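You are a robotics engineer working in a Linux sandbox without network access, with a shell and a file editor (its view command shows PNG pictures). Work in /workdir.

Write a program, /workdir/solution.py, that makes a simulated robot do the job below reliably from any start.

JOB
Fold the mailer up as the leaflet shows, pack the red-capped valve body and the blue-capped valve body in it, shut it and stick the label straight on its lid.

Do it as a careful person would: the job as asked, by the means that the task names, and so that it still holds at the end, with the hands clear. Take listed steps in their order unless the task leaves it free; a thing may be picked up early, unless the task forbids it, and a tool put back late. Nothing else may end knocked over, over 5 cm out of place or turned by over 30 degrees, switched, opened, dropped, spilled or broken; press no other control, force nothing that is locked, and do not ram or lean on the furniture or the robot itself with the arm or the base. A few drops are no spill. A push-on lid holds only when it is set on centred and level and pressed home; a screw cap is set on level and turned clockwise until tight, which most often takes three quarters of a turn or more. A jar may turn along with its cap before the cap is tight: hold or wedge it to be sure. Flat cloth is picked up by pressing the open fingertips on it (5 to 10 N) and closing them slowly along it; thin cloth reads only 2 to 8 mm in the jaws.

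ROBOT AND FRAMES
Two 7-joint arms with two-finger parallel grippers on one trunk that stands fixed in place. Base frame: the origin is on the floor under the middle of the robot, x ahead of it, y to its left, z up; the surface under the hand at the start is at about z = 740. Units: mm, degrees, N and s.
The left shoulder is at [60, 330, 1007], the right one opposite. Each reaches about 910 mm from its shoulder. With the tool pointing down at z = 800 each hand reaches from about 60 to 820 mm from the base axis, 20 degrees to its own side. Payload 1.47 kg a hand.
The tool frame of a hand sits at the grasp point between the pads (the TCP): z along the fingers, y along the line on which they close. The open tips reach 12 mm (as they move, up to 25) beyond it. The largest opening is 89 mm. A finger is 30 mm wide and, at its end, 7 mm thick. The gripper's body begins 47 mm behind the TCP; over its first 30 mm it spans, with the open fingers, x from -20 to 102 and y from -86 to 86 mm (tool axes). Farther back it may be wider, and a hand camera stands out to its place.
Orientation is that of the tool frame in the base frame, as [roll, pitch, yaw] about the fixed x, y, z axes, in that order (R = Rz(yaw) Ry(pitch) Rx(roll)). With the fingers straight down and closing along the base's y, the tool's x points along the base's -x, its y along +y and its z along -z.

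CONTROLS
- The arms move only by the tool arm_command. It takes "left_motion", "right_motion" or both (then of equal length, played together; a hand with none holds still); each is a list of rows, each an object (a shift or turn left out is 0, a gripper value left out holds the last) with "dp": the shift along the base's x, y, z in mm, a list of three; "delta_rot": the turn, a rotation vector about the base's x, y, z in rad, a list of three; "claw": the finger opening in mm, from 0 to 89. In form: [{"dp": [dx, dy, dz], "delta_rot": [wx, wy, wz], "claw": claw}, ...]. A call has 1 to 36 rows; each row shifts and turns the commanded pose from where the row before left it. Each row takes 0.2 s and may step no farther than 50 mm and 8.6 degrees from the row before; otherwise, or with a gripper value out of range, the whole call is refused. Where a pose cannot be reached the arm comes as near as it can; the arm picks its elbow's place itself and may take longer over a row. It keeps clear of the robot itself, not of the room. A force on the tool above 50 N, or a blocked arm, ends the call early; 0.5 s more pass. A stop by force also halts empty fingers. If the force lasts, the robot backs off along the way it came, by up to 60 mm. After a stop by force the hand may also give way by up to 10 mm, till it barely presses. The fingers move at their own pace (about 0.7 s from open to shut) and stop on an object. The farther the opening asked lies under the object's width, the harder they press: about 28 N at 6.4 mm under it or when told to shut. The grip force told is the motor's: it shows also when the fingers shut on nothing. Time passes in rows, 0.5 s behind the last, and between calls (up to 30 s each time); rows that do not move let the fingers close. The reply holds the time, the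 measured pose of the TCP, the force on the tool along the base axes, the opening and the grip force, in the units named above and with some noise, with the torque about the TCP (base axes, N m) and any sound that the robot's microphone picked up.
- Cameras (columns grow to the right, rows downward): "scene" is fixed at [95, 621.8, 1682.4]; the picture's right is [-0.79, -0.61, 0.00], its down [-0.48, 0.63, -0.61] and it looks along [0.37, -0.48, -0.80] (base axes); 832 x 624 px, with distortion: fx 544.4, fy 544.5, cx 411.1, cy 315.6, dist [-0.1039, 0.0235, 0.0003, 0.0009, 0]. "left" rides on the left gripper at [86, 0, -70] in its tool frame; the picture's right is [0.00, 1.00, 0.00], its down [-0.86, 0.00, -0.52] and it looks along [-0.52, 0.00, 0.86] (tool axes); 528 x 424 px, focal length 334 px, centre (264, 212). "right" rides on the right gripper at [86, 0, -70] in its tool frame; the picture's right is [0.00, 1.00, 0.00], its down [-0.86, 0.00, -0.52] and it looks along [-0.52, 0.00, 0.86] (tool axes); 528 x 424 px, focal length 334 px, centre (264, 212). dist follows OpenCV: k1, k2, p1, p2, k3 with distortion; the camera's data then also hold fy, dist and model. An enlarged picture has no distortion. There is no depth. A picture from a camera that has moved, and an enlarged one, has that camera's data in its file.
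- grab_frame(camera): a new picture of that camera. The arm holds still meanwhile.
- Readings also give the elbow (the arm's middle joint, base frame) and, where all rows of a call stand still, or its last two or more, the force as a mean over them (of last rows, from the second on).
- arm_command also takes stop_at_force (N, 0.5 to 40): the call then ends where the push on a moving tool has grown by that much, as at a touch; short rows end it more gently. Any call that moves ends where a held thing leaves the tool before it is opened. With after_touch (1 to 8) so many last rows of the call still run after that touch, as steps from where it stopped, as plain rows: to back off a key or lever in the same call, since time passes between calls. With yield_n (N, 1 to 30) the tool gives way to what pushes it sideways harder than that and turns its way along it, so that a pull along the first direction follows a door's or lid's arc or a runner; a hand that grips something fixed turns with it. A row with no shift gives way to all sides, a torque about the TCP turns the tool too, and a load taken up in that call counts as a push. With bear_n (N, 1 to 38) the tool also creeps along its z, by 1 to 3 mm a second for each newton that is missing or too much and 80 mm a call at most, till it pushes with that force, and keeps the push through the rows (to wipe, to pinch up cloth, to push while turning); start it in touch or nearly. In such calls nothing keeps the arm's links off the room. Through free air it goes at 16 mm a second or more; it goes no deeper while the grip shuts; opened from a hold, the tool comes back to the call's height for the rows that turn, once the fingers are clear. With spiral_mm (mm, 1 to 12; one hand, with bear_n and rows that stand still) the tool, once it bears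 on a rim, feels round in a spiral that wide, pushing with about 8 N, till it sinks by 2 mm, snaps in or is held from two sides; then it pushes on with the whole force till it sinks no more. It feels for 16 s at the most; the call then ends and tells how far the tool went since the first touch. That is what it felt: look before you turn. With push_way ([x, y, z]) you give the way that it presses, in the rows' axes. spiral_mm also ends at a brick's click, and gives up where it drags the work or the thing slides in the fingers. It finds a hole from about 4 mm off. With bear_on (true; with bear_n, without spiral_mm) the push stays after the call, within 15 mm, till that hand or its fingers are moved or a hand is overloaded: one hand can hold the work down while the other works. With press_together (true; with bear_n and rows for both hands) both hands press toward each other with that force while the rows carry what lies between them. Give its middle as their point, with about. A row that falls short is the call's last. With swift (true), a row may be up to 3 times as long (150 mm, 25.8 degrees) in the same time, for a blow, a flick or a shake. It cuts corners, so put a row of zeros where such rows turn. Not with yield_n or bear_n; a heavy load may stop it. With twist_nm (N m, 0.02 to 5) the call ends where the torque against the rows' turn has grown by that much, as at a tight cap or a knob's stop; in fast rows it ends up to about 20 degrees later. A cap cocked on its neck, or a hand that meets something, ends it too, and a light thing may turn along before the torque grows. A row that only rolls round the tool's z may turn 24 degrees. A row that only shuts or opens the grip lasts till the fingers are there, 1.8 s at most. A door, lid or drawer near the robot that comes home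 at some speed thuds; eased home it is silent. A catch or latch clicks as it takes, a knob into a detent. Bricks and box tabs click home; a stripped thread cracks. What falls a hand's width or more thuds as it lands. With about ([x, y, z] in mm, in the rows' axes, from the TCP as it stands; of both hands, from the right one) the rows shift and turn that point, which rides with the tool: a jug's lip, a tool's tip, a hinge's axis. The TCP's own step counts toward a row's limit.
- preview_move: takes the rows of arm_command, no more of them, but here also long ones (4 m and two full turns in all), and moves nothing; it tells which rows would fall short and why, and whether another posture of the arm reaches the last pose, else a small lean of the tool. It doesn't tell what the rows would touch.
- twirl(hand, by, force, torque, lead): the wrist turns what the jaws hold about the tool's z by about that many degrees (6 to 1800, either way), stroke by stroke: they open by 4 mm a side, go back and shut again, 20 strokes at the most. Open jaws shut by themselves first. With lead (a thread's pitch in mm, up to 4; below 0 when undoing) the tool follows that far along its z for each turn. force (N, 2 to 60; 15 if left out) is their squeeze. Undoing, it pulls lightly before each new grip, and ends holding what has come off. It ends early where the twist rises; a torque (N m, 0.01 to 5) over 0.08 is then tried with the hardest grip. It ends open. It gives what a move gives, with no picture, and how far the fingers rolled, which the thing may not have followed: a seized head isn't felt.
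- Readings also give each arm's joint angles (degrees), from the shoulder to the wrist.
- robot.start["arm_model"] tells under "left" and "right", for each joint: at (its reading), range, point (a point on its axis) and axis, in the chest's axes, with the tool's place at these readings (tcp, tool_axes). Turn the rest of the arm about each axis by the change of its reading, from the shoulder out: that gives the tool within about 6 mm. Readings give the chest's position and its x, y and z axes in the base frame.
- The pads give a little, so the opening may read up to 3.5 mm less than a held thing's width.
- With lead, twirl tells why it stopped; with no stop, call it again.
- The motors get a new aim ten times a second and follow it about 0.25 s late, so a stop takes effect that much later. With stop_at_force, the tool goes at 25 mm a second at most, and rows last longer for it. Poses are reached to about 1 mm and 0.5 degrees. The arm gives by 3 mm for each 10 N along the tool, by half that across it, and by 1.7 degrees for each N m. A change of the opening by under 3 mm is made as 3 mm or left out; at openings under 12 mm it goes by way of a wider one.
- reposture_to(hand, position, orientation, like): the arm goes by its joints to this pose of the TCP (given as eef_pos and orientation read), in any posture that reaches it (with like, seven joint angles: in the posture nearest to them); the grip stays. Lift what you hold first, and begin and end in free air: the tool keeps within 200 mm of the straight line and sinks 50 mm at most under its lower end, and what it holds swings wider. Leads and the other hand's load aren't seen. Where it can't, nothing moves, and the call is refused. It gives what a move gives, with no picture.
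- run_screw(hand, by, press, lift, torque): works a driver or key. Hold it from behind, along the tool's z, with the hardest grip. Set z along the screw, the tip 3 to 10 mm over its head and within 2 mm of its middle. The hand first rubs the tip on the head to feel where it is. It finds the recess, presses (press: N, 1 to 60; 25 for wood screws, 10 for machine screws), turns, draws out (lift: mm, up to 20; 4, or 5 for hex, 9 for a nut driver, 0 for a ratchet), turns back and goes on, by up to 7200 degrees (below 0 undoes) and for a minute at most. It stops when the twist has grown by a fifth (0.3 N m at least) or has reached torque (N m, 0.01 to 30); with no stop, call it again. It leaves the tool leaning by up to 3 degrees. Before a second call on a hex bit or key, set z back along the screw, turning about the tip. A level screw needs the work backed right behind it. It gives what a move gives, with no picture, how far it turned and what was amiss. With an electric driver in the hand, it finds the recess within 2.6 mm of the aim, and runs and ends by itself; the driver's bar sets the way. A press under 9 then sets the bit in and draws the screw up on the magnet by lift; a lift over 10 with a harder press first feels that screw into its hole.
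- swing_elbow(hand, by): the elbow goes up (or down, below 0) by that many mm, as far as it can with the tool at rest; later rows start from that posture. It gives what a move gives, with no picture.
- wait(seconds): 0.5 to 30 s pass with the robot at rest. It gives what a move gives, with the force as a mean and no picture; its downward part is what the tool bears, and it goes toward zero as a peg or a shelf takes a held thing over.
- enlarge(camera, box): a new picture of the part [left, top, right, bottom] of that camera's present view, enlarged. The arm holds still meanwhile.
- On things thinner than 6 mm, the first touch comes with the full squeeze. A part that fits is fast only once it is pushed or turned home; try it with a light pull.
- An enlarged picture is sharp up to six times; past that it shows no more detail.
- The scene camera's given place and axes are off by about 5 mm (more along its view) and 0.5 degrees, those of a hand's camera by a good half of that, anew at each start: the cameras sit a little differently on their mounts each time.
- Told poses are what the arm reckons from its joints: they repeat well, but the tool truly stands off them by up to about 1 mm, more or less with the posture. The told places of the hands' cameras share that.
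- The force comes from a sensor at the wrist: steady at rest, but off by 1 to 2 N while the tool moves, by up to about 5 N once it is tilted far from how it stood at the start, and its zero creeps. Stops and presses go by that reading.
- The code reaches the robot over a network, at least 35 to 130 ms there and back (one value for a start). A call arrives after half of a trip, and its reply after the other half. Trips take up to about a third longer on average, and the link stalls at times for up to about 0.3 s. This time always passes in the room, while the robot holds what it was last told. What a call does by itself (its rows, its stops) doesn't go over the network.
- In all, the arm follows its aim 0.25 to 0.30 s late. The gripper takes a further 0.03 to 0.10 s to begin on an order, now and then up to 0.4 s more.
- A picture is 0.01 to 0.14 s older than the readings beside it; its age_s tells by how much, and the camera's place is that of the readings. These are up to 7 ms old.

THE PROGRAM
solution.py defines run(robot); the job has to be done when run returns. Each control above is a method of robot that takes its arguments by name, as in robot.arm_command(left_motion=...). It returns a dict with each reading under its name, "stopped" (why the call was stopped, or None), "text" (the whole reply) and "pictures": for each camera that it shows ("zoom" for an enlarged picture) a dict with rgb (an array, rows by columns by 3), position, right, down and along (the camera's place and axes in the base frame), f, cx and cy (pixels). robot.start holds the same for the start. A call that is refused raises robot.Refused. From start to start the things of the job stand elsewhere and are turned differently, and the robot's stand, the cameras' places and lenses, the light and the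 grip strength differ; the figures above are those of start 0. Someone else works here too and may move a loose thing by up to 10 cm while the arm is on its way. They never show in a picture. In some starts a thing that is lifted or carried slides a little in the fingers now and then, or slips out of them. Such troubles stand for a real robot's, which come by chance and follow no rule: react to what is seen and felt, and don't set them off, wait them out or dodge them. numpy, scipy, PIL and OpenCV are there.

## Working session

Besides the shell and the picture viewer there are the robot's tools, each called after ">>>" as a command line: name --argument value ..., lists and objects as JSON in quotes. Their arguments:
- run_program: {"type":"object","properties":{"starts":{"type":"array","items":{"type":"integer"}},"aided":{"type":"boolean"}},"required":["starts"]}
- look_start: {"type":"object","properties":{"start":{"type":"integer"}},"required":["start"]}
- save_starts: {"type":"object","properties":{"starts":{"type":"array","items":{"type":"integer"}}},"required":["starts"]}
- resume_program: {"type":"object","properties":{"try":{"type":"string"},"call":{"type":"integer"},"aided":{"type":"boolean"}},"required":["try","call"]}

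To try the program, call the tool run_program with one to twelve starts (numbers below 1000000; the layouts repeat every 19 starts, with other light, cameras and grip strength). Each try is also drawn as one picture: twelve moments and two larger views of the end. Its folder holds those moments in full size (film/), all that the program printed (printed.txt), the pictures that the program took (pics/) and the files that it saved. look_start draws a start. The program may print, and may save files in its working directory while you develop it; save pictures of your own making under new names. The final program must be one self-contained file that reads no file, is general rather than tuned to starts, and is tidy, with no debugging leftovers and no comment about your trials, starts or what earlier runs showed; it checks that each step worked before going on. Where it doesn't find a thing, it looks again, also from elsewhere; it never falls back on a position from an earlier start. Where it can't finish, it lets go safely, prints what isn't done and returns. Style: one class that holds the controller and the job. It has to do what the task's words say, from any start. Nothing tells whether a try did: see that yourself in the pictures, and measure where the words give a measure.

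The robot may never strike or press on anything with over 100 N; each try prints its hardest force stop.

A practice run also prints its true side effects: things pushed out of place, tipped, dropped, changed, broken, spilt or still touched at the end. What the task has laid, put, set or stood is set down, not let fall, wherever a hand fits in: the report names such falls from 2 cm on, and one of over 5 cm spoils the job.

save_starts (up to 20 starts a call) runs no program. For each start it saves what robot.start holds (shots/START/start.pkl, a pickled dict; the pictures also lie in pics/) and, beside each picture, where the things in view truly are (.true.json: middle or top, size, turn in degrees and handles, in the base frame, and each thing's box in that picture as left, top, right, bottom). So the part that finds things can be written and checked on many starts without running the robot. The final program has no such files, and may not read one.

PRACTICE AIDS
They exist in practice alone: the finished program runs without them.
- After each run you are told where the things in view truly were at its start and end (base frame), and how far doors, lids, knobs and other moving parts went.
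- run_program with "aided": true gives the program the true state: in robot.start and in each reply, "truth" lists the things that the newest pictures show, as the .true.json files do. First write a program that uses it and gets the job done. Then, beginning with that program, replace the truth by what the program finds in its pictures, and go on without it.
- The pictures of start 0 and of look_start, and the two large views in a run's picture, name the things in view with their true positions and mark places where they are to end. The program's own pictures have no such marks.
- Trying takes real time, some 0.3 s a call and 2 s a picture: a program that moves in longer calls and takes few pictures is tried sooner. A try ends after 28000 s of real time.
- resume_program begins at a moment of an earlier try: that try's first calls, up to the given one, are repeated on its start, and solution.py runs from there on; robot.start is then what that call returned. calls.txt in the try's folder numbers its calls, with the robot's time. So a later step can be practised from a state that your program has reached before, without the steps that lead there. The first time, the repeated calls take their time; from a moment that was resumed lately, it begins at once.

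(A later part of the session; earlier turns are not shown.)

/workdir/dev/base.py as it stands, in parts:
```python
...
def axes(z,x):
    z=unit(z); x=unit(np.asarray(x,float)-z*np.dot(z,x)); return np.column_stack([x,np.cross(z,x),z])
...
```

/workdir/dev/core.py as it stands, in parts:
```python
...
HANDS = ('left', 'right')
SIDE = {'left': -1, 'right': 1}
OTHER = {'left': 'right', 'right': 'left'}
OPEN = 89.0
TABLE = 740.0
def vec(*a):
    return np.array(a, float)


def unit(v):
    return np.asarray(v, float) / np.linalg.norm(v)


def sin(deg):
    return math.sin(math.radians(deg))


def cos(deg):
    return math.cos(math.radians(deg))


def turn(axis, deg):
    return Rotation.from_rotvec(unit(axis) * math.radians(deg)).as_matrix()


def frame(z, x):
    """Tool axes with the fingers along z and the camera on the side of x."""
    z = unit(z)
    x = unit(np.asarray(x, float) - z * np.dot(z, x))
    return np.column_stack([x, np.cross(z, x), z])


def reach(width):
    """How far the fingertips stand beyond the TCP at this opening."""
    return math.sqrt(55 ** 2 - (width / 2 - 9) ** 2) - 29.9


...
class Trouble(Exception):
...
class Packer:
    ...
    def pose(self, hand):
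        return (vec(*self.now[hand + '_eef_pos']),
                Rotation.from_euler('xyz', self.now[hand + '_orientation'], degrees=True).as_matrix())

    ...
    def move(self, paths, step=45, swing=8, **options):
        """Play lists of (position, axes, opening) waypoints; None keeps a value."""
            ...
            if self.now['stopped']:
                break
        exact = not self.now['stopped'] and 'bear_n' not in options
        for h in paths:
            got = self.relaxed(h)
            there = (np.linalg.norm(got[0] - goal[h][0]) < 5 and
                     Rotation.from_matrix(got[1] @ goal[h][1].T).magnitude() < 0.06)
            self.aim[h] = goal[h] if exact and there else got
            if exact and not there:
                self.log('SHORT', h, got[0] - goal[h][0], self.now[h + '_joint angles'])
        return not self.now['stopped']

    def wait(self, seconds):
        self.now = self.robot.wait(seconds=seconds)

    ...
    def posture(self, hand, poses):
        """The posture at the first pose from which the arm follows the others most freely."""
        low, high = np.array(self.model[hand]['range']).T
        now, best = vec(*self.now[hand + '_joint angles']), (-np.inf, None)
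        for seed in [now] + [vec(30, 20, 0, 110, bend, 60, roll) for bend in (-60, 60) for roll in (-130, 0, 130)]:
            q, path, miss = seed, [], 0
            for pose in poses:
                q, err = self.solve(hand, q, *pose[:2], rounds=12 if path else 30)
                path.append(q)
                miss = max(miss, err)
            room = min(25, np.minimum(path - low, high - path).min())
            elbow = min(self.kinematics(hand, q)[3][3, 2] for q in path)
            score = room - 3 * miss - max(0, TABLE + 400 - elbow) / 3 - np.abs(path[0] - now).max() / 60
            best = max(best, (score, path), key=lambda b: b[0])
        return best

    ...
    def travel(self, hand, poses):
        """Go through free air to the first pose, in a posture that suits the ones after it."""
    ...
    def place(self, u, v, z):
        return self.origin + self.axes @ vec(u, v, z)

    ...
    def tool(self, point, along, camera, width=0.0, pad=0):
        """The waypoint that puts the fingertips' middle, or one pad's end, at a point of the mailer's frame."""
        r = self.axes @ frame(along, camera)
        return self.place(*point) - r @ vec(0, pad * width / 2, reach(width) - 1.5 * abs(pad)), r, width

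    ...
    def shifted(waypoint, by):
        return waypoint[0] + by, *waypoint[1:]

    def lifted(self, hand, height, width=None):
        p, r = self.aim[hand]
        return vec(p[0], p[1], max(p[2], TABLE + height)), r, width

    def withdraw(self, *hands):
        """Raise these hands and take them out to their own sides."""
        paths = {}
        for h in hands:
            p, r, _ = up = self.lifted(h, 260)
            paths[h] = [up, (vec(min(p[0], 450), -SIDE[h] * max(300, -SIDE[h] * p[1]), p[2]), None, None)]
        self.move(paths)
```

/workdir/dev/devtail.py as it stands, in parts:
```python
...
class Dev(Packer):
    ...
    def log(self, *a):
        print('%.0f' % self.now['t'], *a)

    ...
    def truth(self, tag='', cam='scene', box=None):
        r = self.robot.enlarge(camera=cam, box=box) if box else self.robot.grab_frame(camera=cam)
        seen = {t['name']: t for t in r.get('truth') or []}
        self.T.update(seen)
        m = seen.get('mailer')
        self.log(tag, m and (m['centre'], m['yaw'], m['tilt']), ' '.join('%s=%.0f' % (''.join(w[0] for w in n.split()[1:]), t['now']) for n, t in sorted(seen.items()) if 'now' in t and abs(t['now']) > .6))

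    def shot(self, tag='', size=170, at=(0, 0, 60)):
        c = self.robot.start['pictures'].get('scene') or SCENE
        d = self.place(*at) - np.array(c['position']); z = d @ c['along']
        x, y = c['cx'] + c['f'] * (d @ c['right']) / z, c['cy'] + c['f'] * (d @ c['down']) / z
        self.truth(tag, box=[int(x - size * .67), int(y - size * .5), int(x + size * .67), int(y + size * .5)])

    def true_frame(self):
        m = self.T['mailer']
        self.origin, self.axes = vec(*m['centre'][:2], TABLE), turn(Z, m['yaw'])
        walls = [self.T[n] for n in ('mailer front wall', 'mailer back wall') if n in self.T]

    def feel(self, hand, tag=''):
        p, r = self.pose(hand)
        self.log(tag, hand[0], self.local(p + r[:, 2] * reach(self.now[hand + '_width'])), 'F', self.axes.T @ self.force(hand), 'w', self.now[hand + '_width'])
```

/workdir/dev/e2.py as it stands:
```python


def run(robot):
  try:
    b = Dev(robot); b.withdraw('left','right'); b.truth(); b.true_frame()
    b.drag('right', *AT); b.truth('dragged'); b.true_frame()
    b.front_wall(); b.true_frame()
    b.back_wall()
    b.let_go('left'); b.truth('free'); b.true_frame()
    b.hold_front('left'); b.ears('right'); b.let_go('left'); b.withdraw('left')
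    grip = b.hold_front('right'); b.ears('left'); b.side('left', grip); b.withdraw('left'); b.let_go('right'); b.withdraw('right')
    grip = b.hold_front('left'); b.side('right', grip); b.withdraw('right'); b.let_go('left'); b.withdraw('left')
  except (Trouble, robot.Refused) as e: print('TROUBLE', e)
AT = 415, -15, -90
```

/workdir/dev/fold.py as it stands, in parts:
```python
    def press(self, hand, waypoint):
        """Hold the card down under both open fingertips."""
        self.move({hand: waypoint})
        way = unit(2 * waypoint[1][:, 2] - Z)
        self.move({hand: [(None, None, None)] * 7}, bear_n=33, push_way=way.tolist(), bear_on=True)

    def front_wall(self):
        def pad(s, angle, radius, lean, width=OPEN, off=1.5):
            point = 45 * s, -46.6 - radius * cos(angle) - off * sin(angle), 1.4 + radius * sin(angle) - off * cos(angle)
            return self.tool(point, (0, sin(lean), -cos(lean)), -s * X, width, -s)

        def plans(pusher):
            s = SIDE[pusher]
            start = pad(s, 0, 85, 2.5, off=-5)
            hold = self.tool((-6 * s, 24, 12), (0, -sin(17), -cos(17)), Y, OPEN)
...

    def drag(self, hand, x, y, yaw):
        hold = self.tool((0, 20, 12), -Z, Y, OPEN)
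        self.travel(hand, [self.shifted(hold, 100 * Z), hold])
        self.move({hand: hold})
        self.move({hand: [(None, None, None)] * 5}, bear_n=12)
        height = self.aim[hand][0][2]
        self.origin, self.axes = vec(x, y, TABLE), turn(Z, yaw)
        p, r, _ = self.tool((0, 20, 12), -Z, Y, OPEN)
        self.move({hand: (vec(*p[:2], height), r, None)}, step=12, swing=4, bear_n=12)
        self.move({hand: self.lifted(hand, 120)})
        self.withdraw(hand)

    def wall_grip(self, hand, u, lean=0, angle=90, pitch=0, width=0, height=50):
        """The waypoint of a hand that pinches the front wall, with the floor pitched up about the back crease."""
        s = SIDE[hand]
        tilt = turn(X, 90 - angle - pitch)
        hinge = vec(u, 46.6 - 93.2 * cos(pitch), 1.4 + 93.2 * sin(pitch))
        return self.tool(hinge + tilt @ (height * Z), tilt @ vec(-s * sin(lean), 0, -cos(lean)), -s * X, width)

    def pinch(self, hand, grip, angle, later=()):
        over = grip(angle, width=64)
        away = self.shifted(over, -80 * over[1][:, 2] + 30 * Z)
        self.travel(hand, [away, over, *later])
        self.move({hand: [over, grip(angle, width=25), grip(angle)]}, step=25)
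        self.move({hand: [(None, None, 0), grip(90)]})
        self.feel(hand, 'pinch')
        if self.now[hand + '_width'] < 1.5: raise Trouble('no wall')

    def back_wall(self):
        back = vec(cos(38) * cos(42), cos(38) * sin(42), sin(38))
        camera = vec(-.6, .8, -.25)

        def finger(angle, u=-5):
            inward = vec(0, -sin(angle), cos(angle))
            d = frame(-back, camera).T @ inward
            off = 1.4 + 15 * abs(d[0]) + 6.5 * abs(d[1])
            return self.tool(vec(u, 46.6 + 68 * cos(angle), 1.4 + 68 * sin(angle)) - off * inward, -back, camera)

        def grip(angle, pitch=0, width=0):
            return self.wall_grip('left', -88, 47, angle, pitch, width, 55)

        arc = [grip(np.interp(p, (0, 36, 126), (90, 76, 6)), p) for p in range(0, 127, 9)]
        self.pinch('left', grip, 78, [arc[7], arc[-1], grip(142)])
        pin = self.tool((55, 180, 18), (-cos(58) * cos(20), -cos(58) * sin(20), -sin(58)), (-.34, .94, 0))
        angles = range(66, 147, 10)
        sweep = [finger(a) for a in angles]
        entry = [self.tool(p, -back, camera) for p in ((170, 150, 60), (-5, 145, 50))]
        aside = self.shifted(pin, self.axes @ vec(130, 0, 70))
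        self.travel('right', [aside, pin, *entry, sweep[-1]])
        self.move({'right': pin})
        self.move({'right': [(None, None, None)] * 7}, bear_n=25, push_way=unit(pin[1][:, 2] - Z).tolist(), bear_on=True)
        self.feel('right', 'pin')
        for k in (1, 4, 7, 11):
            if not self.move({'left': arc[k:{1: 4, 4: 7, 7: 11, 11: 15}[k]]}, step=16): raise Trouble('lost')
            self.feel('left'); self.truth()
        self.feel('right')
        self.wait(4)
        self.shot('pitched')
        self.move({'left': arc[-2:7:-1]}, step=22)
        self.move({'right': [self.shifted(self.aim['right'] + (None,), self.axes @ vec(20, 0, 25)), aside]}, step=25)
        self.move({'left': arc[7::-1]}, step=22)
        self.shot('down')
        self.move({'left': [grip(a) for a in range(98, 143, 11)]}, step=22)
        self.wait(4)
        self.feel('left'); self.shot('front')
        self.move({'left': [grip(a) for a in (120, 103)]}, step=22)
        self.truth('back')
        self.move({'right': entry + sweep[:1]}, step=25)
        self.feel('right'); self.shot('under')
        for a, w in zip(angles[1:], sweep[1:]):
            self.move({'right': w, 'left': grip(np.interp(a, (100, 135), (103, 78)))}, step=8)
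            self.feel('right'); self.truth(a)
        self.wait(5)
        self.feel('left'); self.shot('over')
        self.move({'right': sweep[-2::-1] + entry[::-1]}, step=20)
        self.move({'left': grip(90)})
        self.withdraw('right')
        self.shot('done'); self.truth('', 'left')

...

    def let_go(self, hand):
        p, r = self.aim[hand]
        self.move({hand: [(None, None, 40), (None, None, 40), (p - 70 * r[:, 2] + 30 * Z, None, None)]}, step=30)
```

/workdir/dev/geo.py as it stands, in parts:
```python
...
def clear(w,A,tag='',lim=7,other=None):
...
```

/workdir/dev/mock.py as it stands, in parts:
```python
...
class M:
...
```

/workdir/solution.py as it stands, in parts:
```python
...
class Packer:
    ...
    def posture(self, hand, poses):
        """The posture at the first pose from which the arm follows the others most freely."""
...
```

View /tmp/m.png

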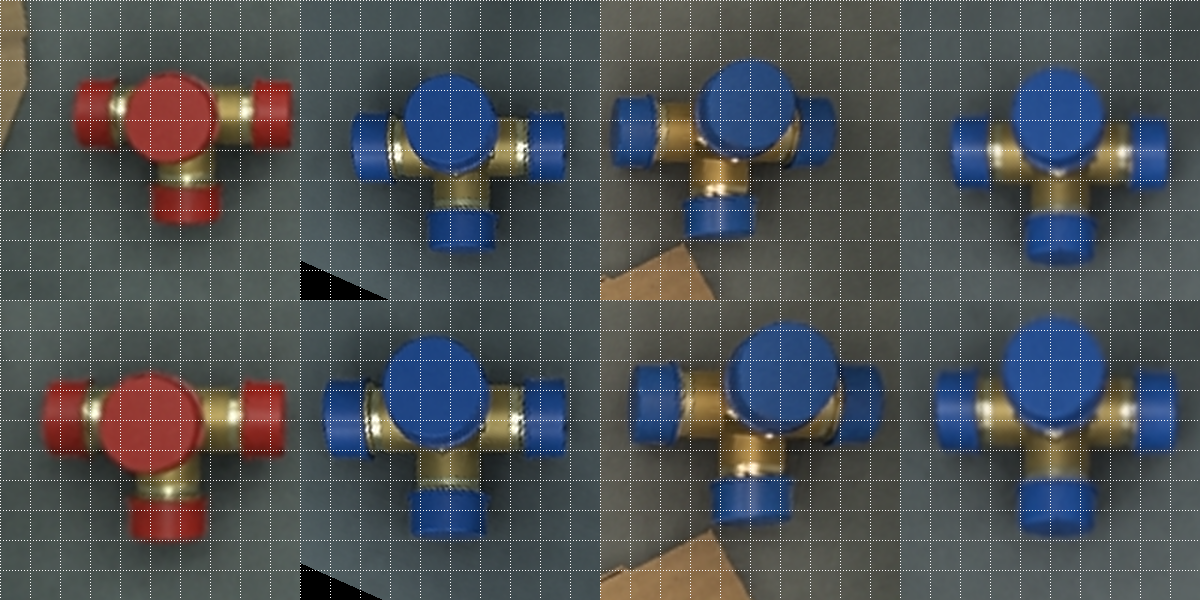

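```bash
cd /workdir; python3 - <<'E'
s=open('/workdir/dev/fold.py').read()
a=s.index("    def front_wall(self):"); b=s.index("    def drag(self")
s=s[:a]+'''    def pad(self, s, angle, radius, lean, width=OPEN, off=1.5):
        """The waypoint that puts the near pad's end against the outside of the front wall."""
        point = 45 * s, -46.6 - radius * cos(angle) - off * sin(angle), 1.4 + radius * sin(angle) - off * cos(angle)
        return self.tool(point, (0, sin(lean), -cos(lean)), -s * X, width, -s)

    def front_wall(self):
        pad = self.pad

        def plans(pusher):
            s = SIDE[pusher]
            start = pad(s, 0, 85, 2.5, off=-5)
            hold = self.tool((-6 * s, 24, 12), (0, -sin(17), -cos(17)), Y, OPEN)
            return {pusher: [self.shifted(start, vec(0, -130 * s, 160)), start, pad(s, 35, 62, 37),
                             pad(s, 60, 62, 46, 14), pad(s, 145, 62, 46, 14)],
                    OTHER[pusher]: [self.shifted(hold, vec(0, 60 * s, 130)), hold]}

        pusher = 'left'
        holder, s, plan = OTHER[pusher], SIDE[pusher], plans(pusher)
        self.travel(pusher, plan[pusher])
        self.travel(holder, plan[holder])
        self.move({h: self.shifted(plan[h][1], 90 * Z) for h in HANDS})
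        self.press(holder, plan[holder][1])
        self.feel(holder)
        start = plan[pusher][1]
        self.move({pusher: start})
        self.move({pusher: self.shifted(start, -9 * Z)}, step=2, stop_at_force=2)
        self.feel(pusher, 'touch')
        level = self.pose(pusher)[0][2]
        near = pad(s, 0, 76, 2.5)
        self.move({pusher: (vec(*near[0][:2], level), near[1], None)}, step=3)
        self.move({pusher: [(None, None, None)] * 6}, bear_n=8, push_way=self.axes[:, 1].tolist())
        self.feel(pusher, 'edge')
        for a, b in ((0, 5), (5, 14), (14, 23), (23, 31)):
            slip = self.pose(pusher)[0] - pad(s, a, 74, 2.5 + a / 4)[0]
            way = self.axes @ vec(0, cos((a + b) / 2), -sin((a + b) / 2))
            self.move({pusher: [self.shifted(pad(s, c, 74, 2.5 + c / 4), slip) for c in np.linspace(a, b, 6)[1:]]},
                      bear_n=8, push_way=way.tolist())
            self.feel(pusher, b); self.truth()
        self.wait(2)
        self.move({pusher: [pad(s, 30, 88, 14), pad(s, 15, 92, 30)]}, step=10)
        self.truth('sprung')
        floor = (level - start[0][2] + 6) * Z
        self.move({pusher: [self.shifted(pad(s, 0, r, 46, off=-5.5), floor) for r in (92, 62)]}, step=12)
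        self.feel(pusher, 'scoop')
        self.move({pusher: [pad(s, a, 62, 46) for a in (16, 28, 40, 50)] + [pad(s, 54, 62, 46, 50), pad(s, 58, 62, 46, 14)]}, step=14)
        self.sweep(pusher, 65, 137, 0)

    def sweep(self, pusher, first, last, seconds):
        sweep = [self.pad(SIDE[pusher], a, 62, 46, 14) for a in np.linspace(first, last, 10)]
        self.move({pusher: sweep}, step=12)
        if seconds: self.wait(seconds)
        self.feel(pusher, 'over'); self.feel(OTHER[pusher]); self.truth('over')
        away = self.shifted(sweep[2], -60 * sweep[2][1][:, 2])
        self.move({pusher: sweep[-2:1:-1] + [away]}, step=20)
        self.move({h: self.lifted(h, 150) for h in HANDS})
        self.withdraw(*HANDS)
        self.truth('done'); self.truth('', 'left')

    def square_front(self):
        hold = self.tool((-205, 0, 12), (sin(15), 0, -cos(15)), X, OPEN)
        start = self.pad(1, 55, 70, 46, 14)
        self.travel('left', [self.shifted(hold, 120 * Z), hold])
        self.press('left', hold)
        self.travel('right', [self.shifted(start, -70 * start[1][:, 2]), start, self.pad(1, 150, 62, 46, 14)])
        self.move({'right': start})
        self.sweep('right', 62, 153, 5)

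'''+s[b:]
a=s.index("    def back_wall(self):"); b=s.index("    def let_go(self")
s=s[:a]+'''    def back_wall(self):
        def grip(angle, pitch=0, width=0):
            return self.wall_grip('left', -75, 40, angle, pitch, width, 55)

        arc = [grip(np.interp(p, (0, 36, 126, 153), (90, 76, 6, -19)), p) for p in range(0, 154, 9)]
        self.pinch('left', grip, 78, [arc[7], arc[-1]])
        pin = self.tool((55, 235, 18), (-cos(58) * cos(8), -cos(58) * sin(8), -sin(58)), (-.14, .99, 0))
        aside = self.shifted(pin, self.axes @ vec(130, 0, 70))
        self.travel('right', [aside, pin])
        self.move({'right': pin})
        self.move({'right': [(None, None, None)] * 7}, bear_n=25, push_way=unit(pin[1][:, 2] - Z).tolist(), bear_on=True)
        self.feel('right', 'pin')
        for a, b in ((1, 7), (7, 12), (12, 15), (15, 18)):
            if not self.move({'left': arc[a:b]}, step=16): raise Trouble('lost')
            self.feel('left'); self.truth()
        self.feel('right')
        self.wait(5)
        self.shot('pitched')
        self.move({'left': arc[-2:9:-1]}, step=22)
        self.move({'right': [self.shifted(self.aim['right'] + (None,), self.axes @ vec(20, 0, 25)), aside]}, step=25)
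        self.withdraw('right')
        self.move({'left': arc[9::-1]}, step=22)
        self.shot('down')
        self.move({'left': [grip(a) for a in (100, 112, 124, 105, 88, 75)]}, step=22)

    def hold_front(self, hand):
        def grip(angle, width=0):
            return self.wall_grip(hand, 72 * SIDE[hand], 15, angle, 0, width, 52)
        self.pinch(hand, grip, 88, [self.rolled(grip(88), -SIDE[hand], 42)])
        return grip

    def rolled(self, waypoint, s, angle):
        """The waypoint carried along when the side s of the tray is raised by an angle."""
        pivot, r = self.place(-109 * s, 0, 0), turn(self.axes[:, 1], -s * angle)
        return pivot + r @ (waypoint[0] - pivot), r @ waypoint[1], waypoint[2]

    def sloped(self, s, u, v, z, width=0):
        return self.tool((u * s, v, z), (-s, 0, -1), Z, width)

    def ears(self, hand):
        s = SIDE[hand]

        def at(u, v, width, z=17):
            return self.sloped(s, u, v, z, width)

        def fold(sign, start):
            push = [at(115.3 + 31 * cos(a), sign * (48 - 31 * sin(a) - 20), 40) for a in (0, 25, 45, 62)]
            return [at(180, start, 40, 45), at(170, start, 40), at(146, start, 40), *push, at(172, push and sign * 2, 40, 22)]

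        front, back = fold(-1, -40), fold(1, 48)
        both = [at(170, 1, 84, 22), at(138, 1, 84, 19), at(134, 1, 44, 19), at(105, 1, 42, 20), at(80, 1, 36, 22)]
        self.travel(hand, [self.shifted(front[0], 110 * Z), front[2], back[2], both[-1]])
        for part in front[:-1], front[-1:] + back[:5], back[5:-1], back[-1:] + both[:3], both[3:4], both[4:]:
            self.move({hand: part}, step=14)
            self.feel(hand); self.shot('ears')
        self.wait(4)
        self.move({hand: [at(84, 1, 20, 22), at(150, 1, 20, 40), at(190, 1, 20, 130)]}, step=25)
        self.shot('ears done')

    def side(self, hand, grip):
        s, holder = SIDE[hand], OTHER[hand]

        def curl(angle, radius, roll=0):
            corner = vec(-109, 0) + 217.2 * vec(cos(roll), sin(roll)) + radius * vec(cos(angle), sin(angle))
            return self.sloped(s, corner[0] + 10.6, -12, corner[1] - 9.2)

        def straddle(u, z, width):
            return self.tool((u * s, -2, z), (-s * sin(8), 0, -cos(8)), -Y, width)

        under = [curl(22, 190, 42), curl(24, 120, 42)]
        roll = [curl(*c) for c in ((50, 116), (65, 114), (80, 112), (95, 110), (108, 104), (118, 94), (125, 82))]
        self.travel(hand, [self.shifted(under[0], self.axes @ vec(60 * s, 0, 0)), under[1], roll[2], roll[-1]])
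        self.move({holder: [self.rolled(grip(88), s, a) for a in range(7, 43, 7)]}, step=20, swing=4)
        self.move({hand: under}, step=25)
        self.feel(hand); self.feel(holder); self.shot('under')
        self.move({hand: [curl(a, 118, r) for a, r in ((42, 42), (44, 35), (46, 28), (48, 21), (50, 14), (50, 7), (50, 0))],
                   holder: [self.rolled(grip(88), s, r) for r in range(42, -1, -7)]}, step=16, swing=4)
        self.feel(hand); self.shot('down')
        for part in roll[1:4], roll[4:]:
            self.move({hand: part}, step=16)
            self.feel(hand); self.shot('curl')
        self.wait(2)
        self.move({hand: roll[-2:1:-1] + [self.sloped(s, 190, -12, 130), self.sloped(s, 215, -12, 200)]}, step=25)
        self.shot('sprung')
        over = [straddle(*p, 80) for p in ((250, 180), (240, 112), (170, 110), (125, 102), (107, 88))]
        down = [straddle(105, 62, 76), straddle(94, 45, 52), straddle(94, 28, 44)]
        self.travel(hand, [over[0], over[-1], down[-1]])
        for part in over[1:3], over[3:], down[:1], down[1:]:
            self.move({hand: part}, step=16)
            self.feel(hand); self.shot('over')
        for u, width in (100, 28), (103, 15), (104, 7):
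            self.move({hand: [straddle(u, 26, width)] * 3})
            self.feel(hand); self.truth('squeeze', hand)
        self.move({hand: [straddle(104, 26, 32)] * 2 + [straddle(112, 130, 32)]}, step=25)
        self.shot('rolled')

    def park(self, name, x, y):
        t = self.T[name]
        across = turn(Z, t['yaw'])[:, 1]
        cap = vec(*t['centre'][:2], TABLE + 32 + reach(30)) + 11.5 * across
        r = frame(-Z, across if across[0] + across[1] * -1 > 0 else -across)
        self.travel('left', [(cap + 90 * Z, r, 64), (cap, r, 64)])
        self.move({'left': (cap, r, 64)}, step=25)
        self.move({'left': (None, None, 0)})
        self.feel('left', 'valve')
        self.move({'left': [(cap + 10 * Z, r, None), (vec(x, y, cap[2] + 10), r, None)]}, step=25)
        self.feel('left', 'valve')
        self.move({'left': (vec(x, y, cap[2]), r, None)}, step=5)
        self.move({'left': (None, None, 55)})
        self.move({'left': self.lifted('left', 150)})

'''+s[b:]
s=s.replace("self.move({hand: [(None, None, 0), grip(90)]})","self.move({hand: [(None, None, 0), grip(88)]})")
open('/workdir/dev/fold.py','w').write(s)
open('/workdir/dev/e2.py','w').write('''

def run(robot):
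  try:
    b = Dev(robot); b.withdraw('left','right'); b.truth(); b.truth('', 'left'); b.true_frame()
    b.park('red-capped valve body', 510, 430); b.withdraw('left')
    b.drag('right', *AT); b.truth('dragged'); b.true_frame()
    b.front_wall(); b.true_frame()
    b.back_wall()
    b.let_go('left'); b.withdraw('left'); b.truth('free'); b.true_frame()
    b.square_front(); b.true_frame()
    b.hold_front('left'); b.ears('right'); b.withdraw('right'); b.let_go('left'); b.withdraw('left'); b.truth(); b.true_frame()
    grip = b.hold_front('right'); b.ears('left'); b.side('left', grip); b.withdraw('left'); b.let_go('right'); b.withdraw('right'); b.truth(); b.true_frame()
    grip = b.hold_front('left'); b.side('right', grip); b.withdraw('right'); b.let_go('left'); b.withdraw('left')
  except (Trouble, robot.Refused) as e: print('TROUBLE', e)
AT = 410, 0, -90
''')
E
dev/mk core.py fold.py devtail.py const.py e2.py; cat dev/mock.py; python3 dev/mock.py 0 | grep -E "travel|TROUBLE|SHORT|ease|Error|gap" 
```

```text
"""kinematic stand-in to catch slips in the code before a real try"""
import sys,pickle,json,glob,numpy as np,runpy
from scipy.spatial.transform import Rotation as Rot
class Refused(Exception): pass
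class M:
    Refused=Refused
    def __init__(s,n):
        s.start=pickle.load(open(f'/workdir/shots/{n}/start.pkl','rb')); s.r=dict(s.start); s.T={}
        for f in glob.glob(f'/workdir/shots/{n}/pics/*.true.json'):
            for t in json.load(open(f))['things']: s.T[t['name']]=t
        s.r['text']=''; s.r['truth']=list(s.T.values())
    def rep(s,dt): s.r=dict(s.r); s.r['t']+=dt; return s.r
    def arm_command(s,**k):
        s.r=dict(s.r)
        for h in('left','right'):
            rows=k.get(h+'_motion',[]); assert len(rows)<=36
            for row in rows:
                n=len(rows)
                assert np.linalg.norm(row['dp'])<=50 and np.linalg.norm(row['delta_rot'])<=np.radians(8.6),row
                s.r[h+'_eef_pos']=(np.array(s.r[h+'_eef_pos'])+row['dp']).tolist()
                s.r[h+'_orientation']=(Rot.from_rotvec(row['delta_rot'])*Rot.from_euler('xyz',s.r[h+'_orientation'],degrees=True)).as_euler('xyz',degrees=True).tolist()
                if 'claw' in row: assert 0<=row['claw']<=89; s.r[h+'_width']=row['claw']
        json.dumps(k)
        s.r["stopped"]="as was asked" if "stop_at_force" in k else None
        return s.rep(.5+.2*n)
    def reposture_to(s,hand,position,orientation,like=None):
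        s.r=dict(s.r); s.r[hand+'_eef_pos']=position; s.r[hand+'_orientation']=orientation
        if like: s.r[hand+'_joint angles']=like
        return s.rep(3)
    def wait(s,seconds): return s.rep(seconds)
    def grab_frame(s,camera): return s.r
    def enlarge(s,camera,box): r=dict(s.r); r['pictures']={'zoom':s.start['pictures'][camera]}; return r
if __name__=='__main__':
    g=runpy.run_path('/workdir/solution.py')
    for n in sys.argv[1:] or [0]: g['run'](M(int(n)))
2 travel left 22 [ 15.5   0.9  -2.3 130.    0.   49.1  43.1]
14 travel right 22 [ 41.   13.2  -2.8 118.4   0.8  48.4  38.8]
24 travel left 23 [ 41.5 -25.5  -9.5 149.9  -6.7  53.4 -54.2]
28 travel right 25 [ 20.   16.    8.4 107.8   6.3  71.4  26.7]
62 travel left -2 [  29.4  -25.8   -6.8  162.1   63.1   33.7 -124.2]
TROUBLE no wall
```

```bash
cd /workdir; sed -i "s/s.r\[h+'_width'\]=row\['claw'\]/s.r[h+'_width']=max(row['claw'],2.9)/" dev/mock.py; python3 dev/mock.py 0 | grep -E "travel|TROUBLE|SHORT|ease|Error|gap" | tail -n +5
cat > /tmp/t.py <<'E'
import runpy,numpy as np,mock,geo
from geo import clear
G=runpy.run_path('/workdir/solution.py'); globals().update({k:v for k,v in G.items() if k[0]!='_'})
b=Dev(mock.M(0)); b.origin,b.axes=vec(410,0,740),turn(Z,-90)
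for u,lean in((-75,40),(-75,30),(-75,20),(-60,30),(-88,47)):
    grip=lambda a,p=0,w=0:b.wall_grip('left',u,lean,a,p,w,55)
    arc=[grip(np.interp(p,(0,36,126,153),(90,76,6,-19)),p) for p in range(0,154,9)]
    sc,path=b.posture('left',[grip(78)]+arc[::3]+arc[-1:])
    print(u,lean,round(sc),path[0],path[-1])
b.origin,b.axes=vec(0,0,0),np.eye(3)
pin=b.tool((55,235,3),(-cos(58)*cos(8),-cos(58)*sin(8),-sin(58)),(-.14,.99,0))
for u,lean in((-75,30),):
  for p,f in((126,6),(153,-19)):
    w=b.wall_grip('left',u,lean,f,p,0,55)
    clear(w,dict(pitch=p,bw=p,fw=f),'L',12,pin); clear(pin,dict(pitch=p,bw=p,fw=f),'R',25)
  for f in (100,112,124): clear(b.wall_grip('left',u,lean,f,0,0,55),dict(bw=75,fw=f),f,12)
E
dev/g /tmp/t.py
```

```text
62 travel left -2 [  29.4  -25.8   -6.8  162.1   63.1   33.7 -124.2]
69 travel right 24 [-12.3  39.5  16.4  86.5  24.7  61.3 -19.4]
104 travel left 24 [ 15.2  -8.1  -0.9 142.   20.9  44.5 -91.5]
111 travel right 23 [  71.6   12.7   19.1  147.1  107.6  -53.6 -116.2]
129 travel left 21 [ 32.7 -14.6   0.3 143.5  17.4  42.7 -70.2]
135 travel right 22 [  -0.   -16.3   -5.2  150.8   51.3   61.8 -126. ]
163 travel right 19 [ 25.4 -19.1   3.2 147.3  19.   44.1 -73.5]
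170 travel left 24 [  25.3  -15.6  -23.1  149.7   49.8   55.3 -121.5]
192 travel left 25 [   5.6  -10.6  -24.   134.8   39.3   75.7 -125.7]
211 travel left 4 [  33.1  -15.8  -21.6  138.3    2.6   54.9 -170.3]
232 travel left 19 [ 33.4 -14.6  -0.4 143.5  17.1  42.7 -70. ]
238 travel right 24 [   7.5  -11.7  -31.4  135.    36.1   77.2 -126.8]
258 travel right 4 [  33.   -19.7  -26.4  140.8   -0.8   55.7 -170.7]
-75 40 14 [  31.9   -6.     0.8  158.7  100.3   27.6 -155.3] [  2.9  56.    6.3  65.6  40.3  94.  -75.8]
-75 30 8 [  48.4   -6.7   -6.5  157.8   89.8   13.9 -137.6] [  6.5  62.1   5.7  51.6  32.9 101.7 -70.6]
-75 20 -27 [ 49.2  -7.1  -2.9 160.6  52.8   6.4 -97.6] [  9.7  76.9  10.4  22.5  22.6 115.8 -62.8]
-60 30 8 [  49.7   -4.9   -5.3  155.8   91.7   13.  -137.2] [  7.7  63.    6.   50.   33.4 101.5 -69.2]
-88 47 10 [  22.5   -4.9    0.4  160.4   99.4   38.9 -163. ] [ -0.6  53.    6.6  73.5  45.2  90.9 -80.4]
L fw(pad+:0 pad-:0 fing-:5) Lfe(pad+:3 pad-:3 fing-:9) hands(cam:133)
R lid(pad-:11 pad+:11 fing+:20) tuck(pad+:0 pad-:0 fing+:1) table(pad+:-0)
L fw(pad+:0 pad-:0 fing+:5) Lfe(pad+:3 pad-:3 fing+:9) hands(cam:110)
R fw(blk:6) lid(pad-:11 pad+:11 fing+:20) tuck(pad+:0 pad-:0 fing+:1) Rfe(blk:7) table(pad+:-0)
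100 fw(pad+:0 pad-:0 fing+:5) Lfe(pad+:3 pad-:3 fing+:9)
112 fw(pad+:0 pad-:0 fing-:5) Lfe(pad+:3 pad-:3 fing-:9)
124 fw(pad+:0 pad-:0 fing+:5) bw(body:1 knuck-:3) lid(body:0 knuck-:7 cam:10) tuck(cam:9) Lfe(pad+:3 pad-:3 fing+:9) Lbe(body:2 knuck-:3) Lwing(knuck-:0 body:0)
```

```bash
cd /workdir; python3 - <<'E'
s=open('/workdir/dev/fold.py').read()
s=s.replace("self.pinch('left', grip, 78, [arc[7], arc[-1]])","self.pinch('left', grip, 78, arc[2::3])")
s=s.replace("pin = self.tool((55, 235, 18)","pin = self.tool((55, 250, 18)")
s=s.replace("(100, 112, 124, 105, 88, 75)","(100, 114, 100, 88, 72)")
open('/workdir/dev/fold.py','w').write(s)
s=open('/workdir/dev/core.py').read()
s=s.replace("- np.abs(path[0] - now).max() / 60","- np.abs(path[0] - now).max() / 60 - 15 * (path[0][5] < 0)")
open('/workdir/dev/core.py','w').write(s)
E
dev/mk core.py fold.py devtail.py const.py e2.py; python3 dev/mock.py 0 | grep -E "travel|TROUBLE|SHORT|ease|Error|gap" | sed -n 5,8p
```

```text
62 travel left -2 [  29.4  -25.8   -6.8  162.1   63.1   33.7 -124.2]
69 travel right 24 [-11.8  42.6  16.3  81.4  23.5  63.  -18.2]
103 travel left 24 [ 15.2  -8.1  -0.9 142.   20.9  44.5 -91.5]
110 travel right 18 [ 63.6 -18.2   6.5 161.6 -70.1  44.1  37.5]
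```

>>> run_program --starts '[0]' --aided true

```text
start 0: the program ran to its end; ended at 81 s after 53 calls; force stops 0; side effects: none; picture: runs/036_start0/film.png
truly, at the start (base frame, mm): mailer middle [433.0, -18.0, 741.0], turned -91.0 degrees; red-capped valve body middle [501.0, 235.0, 767.0], turned 120.0 degrees; mailer inside top [437.0, -18.0, 743.0], turned -91.0 degrees; blue-capped valve body middle [385.0, 436.0, 767.0], turned 178.0 degrees; label middle [450.0, -371.0, 815.0], turned -93.0 degrees; mailer left inner wall middle [438.0, 209.0, 741.0], turned to -0.0 degrees (shut 90.0, open 0.0); mailer left wall top middle [437.0, 169.0, 741.0], turned to -0.0 degrees (shut 90.0, open 0.0); mailer right outer wall middle [429.0, -164.0, 741.0], turned to -0.0 degrees (shut 90.0, open 0.0); mailer left outer wall middle [436.0, 128.0, 741.0], turned to -0.0 degrees (shut 90.0, open 0.0); mailer right back ear middle [512.0, -145.0, 741.0], turned to 0.0 degrees (shut 90.0, open 0.0); mailer right wall top middle [428.0, -204.0, 741.0], turned to 0.0 degrees (shut 90.0, open 0.0); mailer left front ear middle [353.0, 110.0, 741.0], turned to -0.0 degrees (shut 90.0, open 0.0); mailer right front ear middle [347.0, -141.0, 741.0], turned to -0.0 degrees (shut 90.0, open 0.0); mailer right inner wall middle [427.0, -244.0, 741.0], turned to 0.0 degrees (shut 90.0, open 0.0); mailer left back ear middle [518.0, 106.0, 741.0], turned to 0.0 degrees (shut 90.0, open 0.0); mailer back wall middle [517.0, -20.0, 741.0], turned to -0.0 degrees (shut 90.0, open 0.0)
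truly, at the end (base frame, mm): mailer middle [421.0, -7.0, 742.0], turned -93.0 degrees; red-capped valve body middle [511.0, 429.0, 767.0], turned 112.0 degrees; blue-capped valve body middle [385.0, 436.0, 767.0], turned 178.0 degrees; label middle [450.0, -371.0, 815.0], turned -93.0 degrees; mailer left front ear middle [345.0, 122.0, 743.0], turned to 0.0 degrees (shut 90.0, open 0.0); mailer left outer wall middle [428.0, 139.0, 742.0], turned to -0.0 degrees (shut 90.0, open 0.0); mailer front wall middle [337.0, -3.0, 743.0], turned to 1.7 degrees (shut 90.0, open 0.0); mailer left wall top middle [430.0, 180.0, 742.0], turned to -0.0 degrees (shut 90.0, open 0.0); mailer left inner wall middle [432.0, 220.0, 742.0], turned to 0.0 degrees (shut 90.0, open 0.0); mailer back wall middle [505.0, -11.0, 741.0], turned to 0.0 degrees (shut 90.0, open 0.0); mailer left lid wing middle [592.0, 110.0, 742.0], turned to 0.0 degrees (shut 90.0, open 0.0); mailer right front ear middle [333.0, -128.0, 743.0], turned to 0.0 degrees (shut 90.0, open 0.0); label feeder middle [498.0, -374.0, 777.0], turned -93.0 degrees; mailer lid middle [587.0, -14.0, 742.0], turned to 0.1 degrees (shut 90.0, open 0.0); mailer right outer wall middle [414.0, -152.0, 742.0], turned to 0.1 degrees (shut 90.0, open 0.0); mailer right back ear middle [498.0, -136.0, 742.0], turned to 0.1 degrees (shut 90.0, open 0.0)
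truly, parts that move: mailer left inner wall turns from 90 (shut) to 0 (open) degrees: -0 at the start, -0 to -0 on the way, 0 at the end; mailer left wall top turns from 90 (shut) to 0 (open) degrees: -0 at the start, -0 to -0 on the way, -0 at the end; mailer right outer wall turns from 90 (shut) to 0 (open) degrees: -0 at the start, -0 to 1.1 on the way, 0.1 at the end; mailer left outer wall turns from 90 (shut) to 0 (open) degrees: -0 at the start, -0 to 0.8 on the way, -0 at the end; mailer right back ear turns from 90 (shut) to 0 (open) degrees: 0 at the start, 0 to 0.1 on the way, 0.1 at the end; mailer right wall top turns from 90 (shut) to 0 (open) degrees: 0 at the start, 0 to 0 on the way, -0 at the end; mailer left front ear turns from 90 (shut) to 0 (open) degrees: -0 at the start, -0 to -0 on the way, 0 at the end; mailer right front ear turns from 90 (shut) to 0 (open) degrees: -0 at the start, -0 to -0 on the way, 0 at the end
2  ([433.0, -18.0, 741.0], -91.0, 0) 
2  ([433.0, -18.0, 741.0], -91.0, 0) 
2 travel left 22 [ 15.5   0.9  -2.3 130.    0.   49.1  43.1]
10 valve l [-248.3   54.    32.2] F [0.1 0.1 0.1] w 30.8
13 valve l [-449.6   68.5   42.7] F [0.7 0.1 1.1] w 30.8
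14 SHORT left [2.3 0.8 4.9] [0.3, 13.6, -12.9, 129.5, 5.0, 37.2, 13.8]
15 SHORT left [-0.1  0.6  5.5] [0.3, 13.7, -12.9, 129.4, 5.0, 37.3, 13.7]
16 SHORT left [-2.2 -1.5 -9.6] [1.0, 4.8, -13.7, 126.6, 1.5, 48.6, 16.4]
18 travel right 22 [ 41.   13.2  -2.8 118.4   0.8  48.4  38.8]
28 SHORT right [-5.6 -0.8 -3.8] [43.3, 12.6, -1.7, 120.6, 0.8, 47.1, 41.4]
31 dragged ([419.0, -8.0, 742.0], -92.0, 0) 
31 travel left 24 [ 41.9 -29.6 -10.4 152.8  -7.8  54.5 -54.8]
34 travel right 24 [ 28.1  14.3   1.3 109.9   8.9  70.6  27.3]
42  r [ 4.2 23.7  5.6] F [ 8.8 -7.9 35.9] w 89.5
44 touch l [-45.5 -87.5   2. ] F [ 0.3 -0.4  0.2] w 88.9
48 edge l [-44.9 -75.3   1.5] F [ 0.2 -7.7  3. ] w 89.1
49 5 l [-45.9 -73.9   7.8] F [-0.4 -7.9 -1.2] w 88.9
49  ([421.0, -6.0, 741.0], -93.0, 0) fw=4
51 14 l [-46.6 -72.3  19.9] F [-1.6 -7.6 -1.7] w 89.1
51  ([422.0, -6.0, 742.0], -93.0, 1) bw=1 fw=10
52 23 l [-47.  -69.2  31.7] F [-2.  -9.9 -1.4] w 89.1
52  ([423.0, -6.0, 744.0], -93.0, 3) bw=3 fw=13 row=1
54 31 l [-47.2 -66.6  41.6] F [ -1.4 -11.7  -0.5] w 89.1
54  ([424.0, -6.0, 745.0], -93.0, 5) bw=5 fw=16 low=1 row=1
59 SHORT left [ 4.1 -1.8  3.9] [53.4, 0.6, -1.2, 152.2, -75.0, 23.9, 30.1]
59 sprung ([424.0, -6.0, 741.0], -93.0, 0) fw=2
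60 scoop l [-44.6 -76.   39.3] F [-0.8 -1.7 -2. ] w 88.9
65 over l [-45.2   4.7  48.4] F [-1.  -0.9 -2.6] w 13.6
65  r [ 2.8 27.7  5.2] F [ 4.7 -2.6 34.4] w 89.5
65 over ([424.0, -6.0, 741.0], -93.0, 0) fw=2
70 SHORT right [-4.5 -3.2 -8.4] [30.9, 20.2, 4.7, 104.0, 9.2, 69.8, 33.5]
73 done ([421.0, -7.0, 742.0], -93.0, 0) 
73  ([421.0, -7.0, 742.0], -93.0, 0) 
73 travel left -2 [  26.2  -27.9   -7.4  163.3   59.6   37.4 -125.4]
81 pinch l [-75.8 -48.5  56.8] F [-0.2 -1.3 -0.7] w 0.0
TROUBLE no wall
```

```bash
cd /workdir; dev/p 140 | grep -v travel | sed -E 's/\(\[([0-9]+)\.0, (-?[0-9]+)\.0, ([0-9]+)\.0\], (-?[0-9]+)\.0, ([0-9]+)\)/\1,\2,\3,\4,\5/; s/ +/ /g' | head -130
```

```text
2 433,-18,741,-91,0 
2 433,-18,741,-91,0 
```

```bash
cd /workdir; cat > /tmp/t.py <<'E'
import runpy,numpy as np,mock,geo
from geo import clear
G=runpy.run_path('/workdir/solution.py'); globals().update({k:v for k,v in G.items() if k[0]!='_'})
b=Dev(mock.M(0)); b.origin,b.axes=vec(0,0,0),np.eye(3)
hold=b.tool((56,-12,7),(0,-sin(17),-cos(17)),Y,89)
for a,r,l,w in((0,85,2.5,89),(0,74,2.5,89),(15,74,6,89),(33,74,11,89),(0,62,46,89),(28,62,46,89),(50,62,46,89),(58,62,46,14),(90,62,46,14),(108,62,46,14),(114,62,46,14)):
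    clear(b.pad(-1,a,r,l,w),dict(fw=a),a,-1,hold); clear(hold,dict(fw=a),'   h',9)
E
dev/g /tmp/t.py | paste - - | cut -c1-170
```

```text
0 table(pad+:-2) hands(knuck-:16)	   h floor(pad+:0 pad-:0) Row(pad+:1) table(pad+:3)
0 table(pad+:-2) hands(knuck-:8)	   h floor(pad+:0 pad-:0) Row(pad+:1) table(pad+:3)
15 hands(knuck-:19)	   h floor(pad+:0 pad-:0) Row(pad+:1) table(pad+:3)
33 hands(fing-:20)	   h floor(pad+:0 pad-:0) Row(pad+:1) table(pad+:3)
0 table(pad+:-6) hands(pad-:43)	   h floor(pad+:0 pad-:0) Row(pad+:1) table(pad+:3)
28 hands(pad-:41)	   h floor(pad+:0 pad-:0) Row(pad+:1) table(pad+:3)
50 hands(pad-:37)	   h floor(pad+:0 pad-:0) Row(pad+:1) table(pad+:3)
58 hands(pad-:62)	   h floor(pad+:0 pad-:0) Row(pad+:1) table(pad+:3)
90 hands(pad-:37)	   h floor(pad+:0 pad-:0) Row(pad+:1) table(pad+:3)
108 hands(pad-:19)	   h floor(pad+:0 pad-:0) fw(body:9) Row(pad+:1) table(pad+:3)
114 hands(pad-:14)	   h floor(pad+:0 pad-:0) fw(body:2 knuck+:7 knuck-:7) Rfe(body:4 knuck+:7 fing+:8) Row(pad+:1) table(pad+:3)
```

```bash
cd /workdir; python3 - <<'E'
s=open('/workdir/dev/fold.py').read()
s=s.replace("hold = self.tool((-6 * s, 24, 12)","hold = self.tool((-57 * s, -12, 14)")
s=s.replace("point = 45 * s,","point = 48 * s,")
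s=s.replace("self.sweep(pusher, 65, 137, 0)","self.sweep(pusher, 65, 111, 3)")
s=s.replace("self.pinch('left', grip, 78, arc[2::3])","self.pinch('left', grip, 74, arc[2::3])")
open('/workdir/dev/fold.py','w').write(s)
s=open('/workdir/dev/devtail.py').read()
s=s.replace("m and (m['centre'], m['yaw'], m['tilt'])","m and '%d,%d,%d/%d/%d' % (*m['centre'], m['yaw'], m['tilt'])")
s=s.replace("""        print('%.0f' % self.now['t'], *a)""","""        print(' '.join(' '.join(map(str, ('%.0f' % self.now['t'], *a))).split()).replace('[ ', '['))""")
open('/workdir/dev/devtail.py','w').write(s)
s=open('/workdir/dev/core.py').read()
s=s.replace("if exact and not there:","if exact and not there and np.linalg.norm(got[0] - goal[h][0]) > 12:")
open('/workdir/dev/core.py','w').write(s)
open('/workdir/dev/e2.py','w').write('''

def run(robot):
  try:
    b = Dev(robot); b.truth(); b.true_frame()
    b.front_wall(); b.true_frame()
    b.back_wall()
    b.let_go('left'); b.withdraw('left'); b.truth('free'); b.true_frame()
    b.square_front(); b.true_frame()
    b.hold_front('left'); b.ears('right'); b.withdraw('right'); b.let_go('left'); b.withdraw('left'); b.truth(); b.true_frame()
    grip = b.hold_front('right'); b.ears('left'); b.side('left', grip); b.withdraw('left'); b.let_go('right'); b.withdraw('right'); b.truth(); b.true_frame()
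    grip = b.hold_front('left'); b.side('right', grip); b.withdraw('right'); b.let_go('left'); b.withdraw('left')
  except (Trouble, robot.Refused) as e: print('TROUBLE', e)
AT = 410, 0, -90
''')
E
dev/mk core.py fold.py devtail.py const.py e2.py; sed -n 14,24p runs/036_start0/calls.txt | cut -c1-80
```

```text
14 24.1 s arm_command
15 25.7 s arm_command
16 26.9 s arm_command
17 28.1 s arm_command
18 30.8 s arm_command
19 30.9 s grab_frame
20 32.2 s arm_command
21 34.4 s reposture_to
22 36.7 s reposture_to
23 38.1 s arm_command
24 39.9 s arm_command
```

>>> resume_program --try "036_start0" --call 18 --aided true

```text
start 0: the program ran to its end; ended at 80 s after 34 calls; force stops 0; side effects: none; picture: runs/037_start0/film.png
truly, at the start (base frame, mm): mailer middle [433.0, -18.0, 741.0], turned -91.0 degrees; red-capped valve body middle [501.0, 235.0, 767.0], turned 120.0 degrees; mailer inside top [437.0, -18.0, 743.0], turned -91.0 degrees; blue-capped valve body middle [385.0, 436.0, 767.0], turned 178.0 degrees; label middle [450.0, -371.0, 815.0], turned -93.0 degrees; mailer left inner wall middle [438.0, 209.0, 741.0], turned to -0.0 degrees (shut 90.0, open 0.0); mailer left wall top middle [437.0, 169.0, 741.0], turned to -0.0 degrees (shut 90.0, open 0.0); mailer right outer wall middle [429.0, -164.0, 741.0], turned to -0.0 degrees (shut 90.0, open 0.0); mailer left outer wall middle [436.0, 128.0, 741.0], turned to -0.0 degrees (shut 90.0, open 0.0); mailer right back ear middle [512.0, -145.0, 741.0], turned to 0.0 degrees (shut 90.0, open 0.0); mailer right wall top middle [428.0, -204.0, 741.0], turned to 0.0 degrees (shut 90.0, open 0.0); mailer left front ear middle [353.0, 110.0, 741.0], turned to -0.0 degrees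 (shut 90.0, open 0.0); mailer right front ear middle [347.0, -141.0, 741.0], turned to -0.0 degrees (shut 90.0, open 0.0); mailer right inner wall middle [427.0, -244.0, 741.0], turned to 0.0 degrees (shut 90.0, open 0.0); mailer left back ear middle [518.0, 106.0, 741.0], turned to 0.0 degrees (shut 90.0, open 0.0); mailer back wall middle [517.0, -20.0, 741.0], turned to -0.0 degrees (shut 90.0, open 0.0)
truly, at the end (base frame, mm): mailer middle [395.0, -18.0, 742.0], turned -82.0 degrees; red-capped valve body middle [511.0, 429.0, 767.0], turned 112.0 degrees; mailer inside top [399.0, -17.0, 743.0], turned -82.0 degrees; blue-capped valve body middle [385.0, 436.0, 767.0], turned 178.0 degrees; label middle [450.0, -371.0, 815.0], turned -93.0 degrees; label feeder middle [498.0, -374.0, 777.0], turned -93.0 degrees; mailer right inner wall middle [427.0, -242.0, 743.0], turned to 0.0 degrees (shut 90.0, open 0.0); mailer right wall top middle [422.0, -203.0, 743.0], turned to 0.0 degrees (shut 90.0, open 0.0); mailer left inner wall middle [363.0, 206.0, 743.0], turned to 0.8 degrees (shut 90.0, open 0.0); mailer right outer wall middle [416.0, -162.0, 742.0], turned to 0.6 degrees (shut 90.0, open 0.0); mailer left wall top middle [368.0, 167.0, 742.0], turned to 0.9 degrees (shut 90.0, open 0.0); mailer right front ear middle [331.0, -154.0, 742.0], turned to -0.1 degrees (shut 90.0, open 0.0); mailer left outer wall middle [374.0, 127.0, 742.0], turned to -0.2 degrees (shut 90.0, open 0.0); mailer right back ear middle [494.0, -130.0, 742.0], turned to -0.0 degrees (shut 90.0, open 0.0); mailer left back ear middle [459.0, 118.0, 742.0], turned to 0.4 degrees (shut 90.0, open 0.0); mailer right lid wing middle [576.0, -117.0, 742.0], turned to -0.0 degrees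 (shut 90.0, open 0.0)
truly, parts that move: mailer left inner wall turns from 90 (shut) to 0 (open) degrees: -0 at the start, -0 to 0.8 on the way, 0.8 at the end; mailer left wall top turns from 90 (shut) to 0 (open) degrees: -0 at the start, -0 to 0.9 on the way, 0.9 at the end; mailer right outer wall turns from 90 (shut) to 0 (open) degrees: -0 at the start, -0 to 0.6 on the way, 0.6 at the end; mailer left outer wall turns from 90 (shut) to 0 (open) degrees: -0 at the start, -0.2 to 2.7 on the way, -0.2 at the end; mailer right back ear turns from 90 (shut) to 0 (open) degrees: 0 at the start, 0 to 0 on the way, -0 at the end; mailer right wall top turns from 90 (shut) to 0 (open) degrees: 0 at the start, 0 to 0 on the way, 0 at the end; mailer left front ear turns from 90 (shut) to 0 (open) degrees: -0 at the start, -0 to 0.1 on the way, 0.1 at the end; mailer right front ear turns from 90 (shut) to 0 (open) degrees: -0 at the start, -0.1 to -0 on the way, -0.1 at the end
31 419,-8,742/-92/0
31 travel left 24 [41.6 -29.9 -10.5 153. -8. 54.6 -55.2]
34 travel right 25 [25.6 4.1 0.7 122.8 8.5 68.4 24.1]
42 r [54.3 -12.7 4.9] F [6.6 -7.5 35.4] w 90.0
46 touch l [-47.7 -87.4 2. ] F [0.1 -0.2 0.1] w 88.9
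49 edge l [-49.1 -75.1 1.3] F [-0.6 -8.3 4.5] w 89.1
50 5 l [-49.9 -73.9 7.4] F [-1.8 -7.2 -1.1] w 88.9
50 422,-7,741/-93/0 fw=4
52 14 l [-51.2 -70.4 19.4] F [-2.2 -7.2 -2.2] w 88.9
52 423,-7,741/-93/0 fw=11
54 23 l [-49.3 -58.4 34.4] F [-0.1 -0.2 -0.5] w 88.9
54 424,-7,741/-94/0
56 31 l [-49.7 -42.9 38.9] F [0.1 -0.5 -0.7] w 88.9
56 424,-7,741/-94/0
60 sprung 424,-7,741/-93/0
62 scoop l [-47.7 -75.7 39.3] F [-1.2 -1.5 -2.8] w 88.9
70 over l [-47.5 -19.3 63.9] F [-1.5 -1.3 -3. ] w 13.6
70 r [53.2 -9.8 4.1] F [3.6 -4.4 34. ] w 90.4
70 over 424,-7,741/-93/0
75 stopped in row 3 (right hand): the held thing left the tool; the commanded pose is now the measured one
78 left hand out of reach, approached as far as the arm can: row 10 (row 10: joint 2, 4 at its end (1 is at the shoulder); short by 7
78 done 395,-18,742/-82/0 liw=1 lwt=1
78 395,-18,742/-82/0 liw=1 lwt=1
78 travel left -64 [49.9 -46.1 -3.7 179.9 61.3 10.3 -99. ]
TROUBLE it found no way there; nothing moved
```

```bash
cd /workdir; dev/p 140 | grep -v travel | head -130
```

```text
(no output)
```

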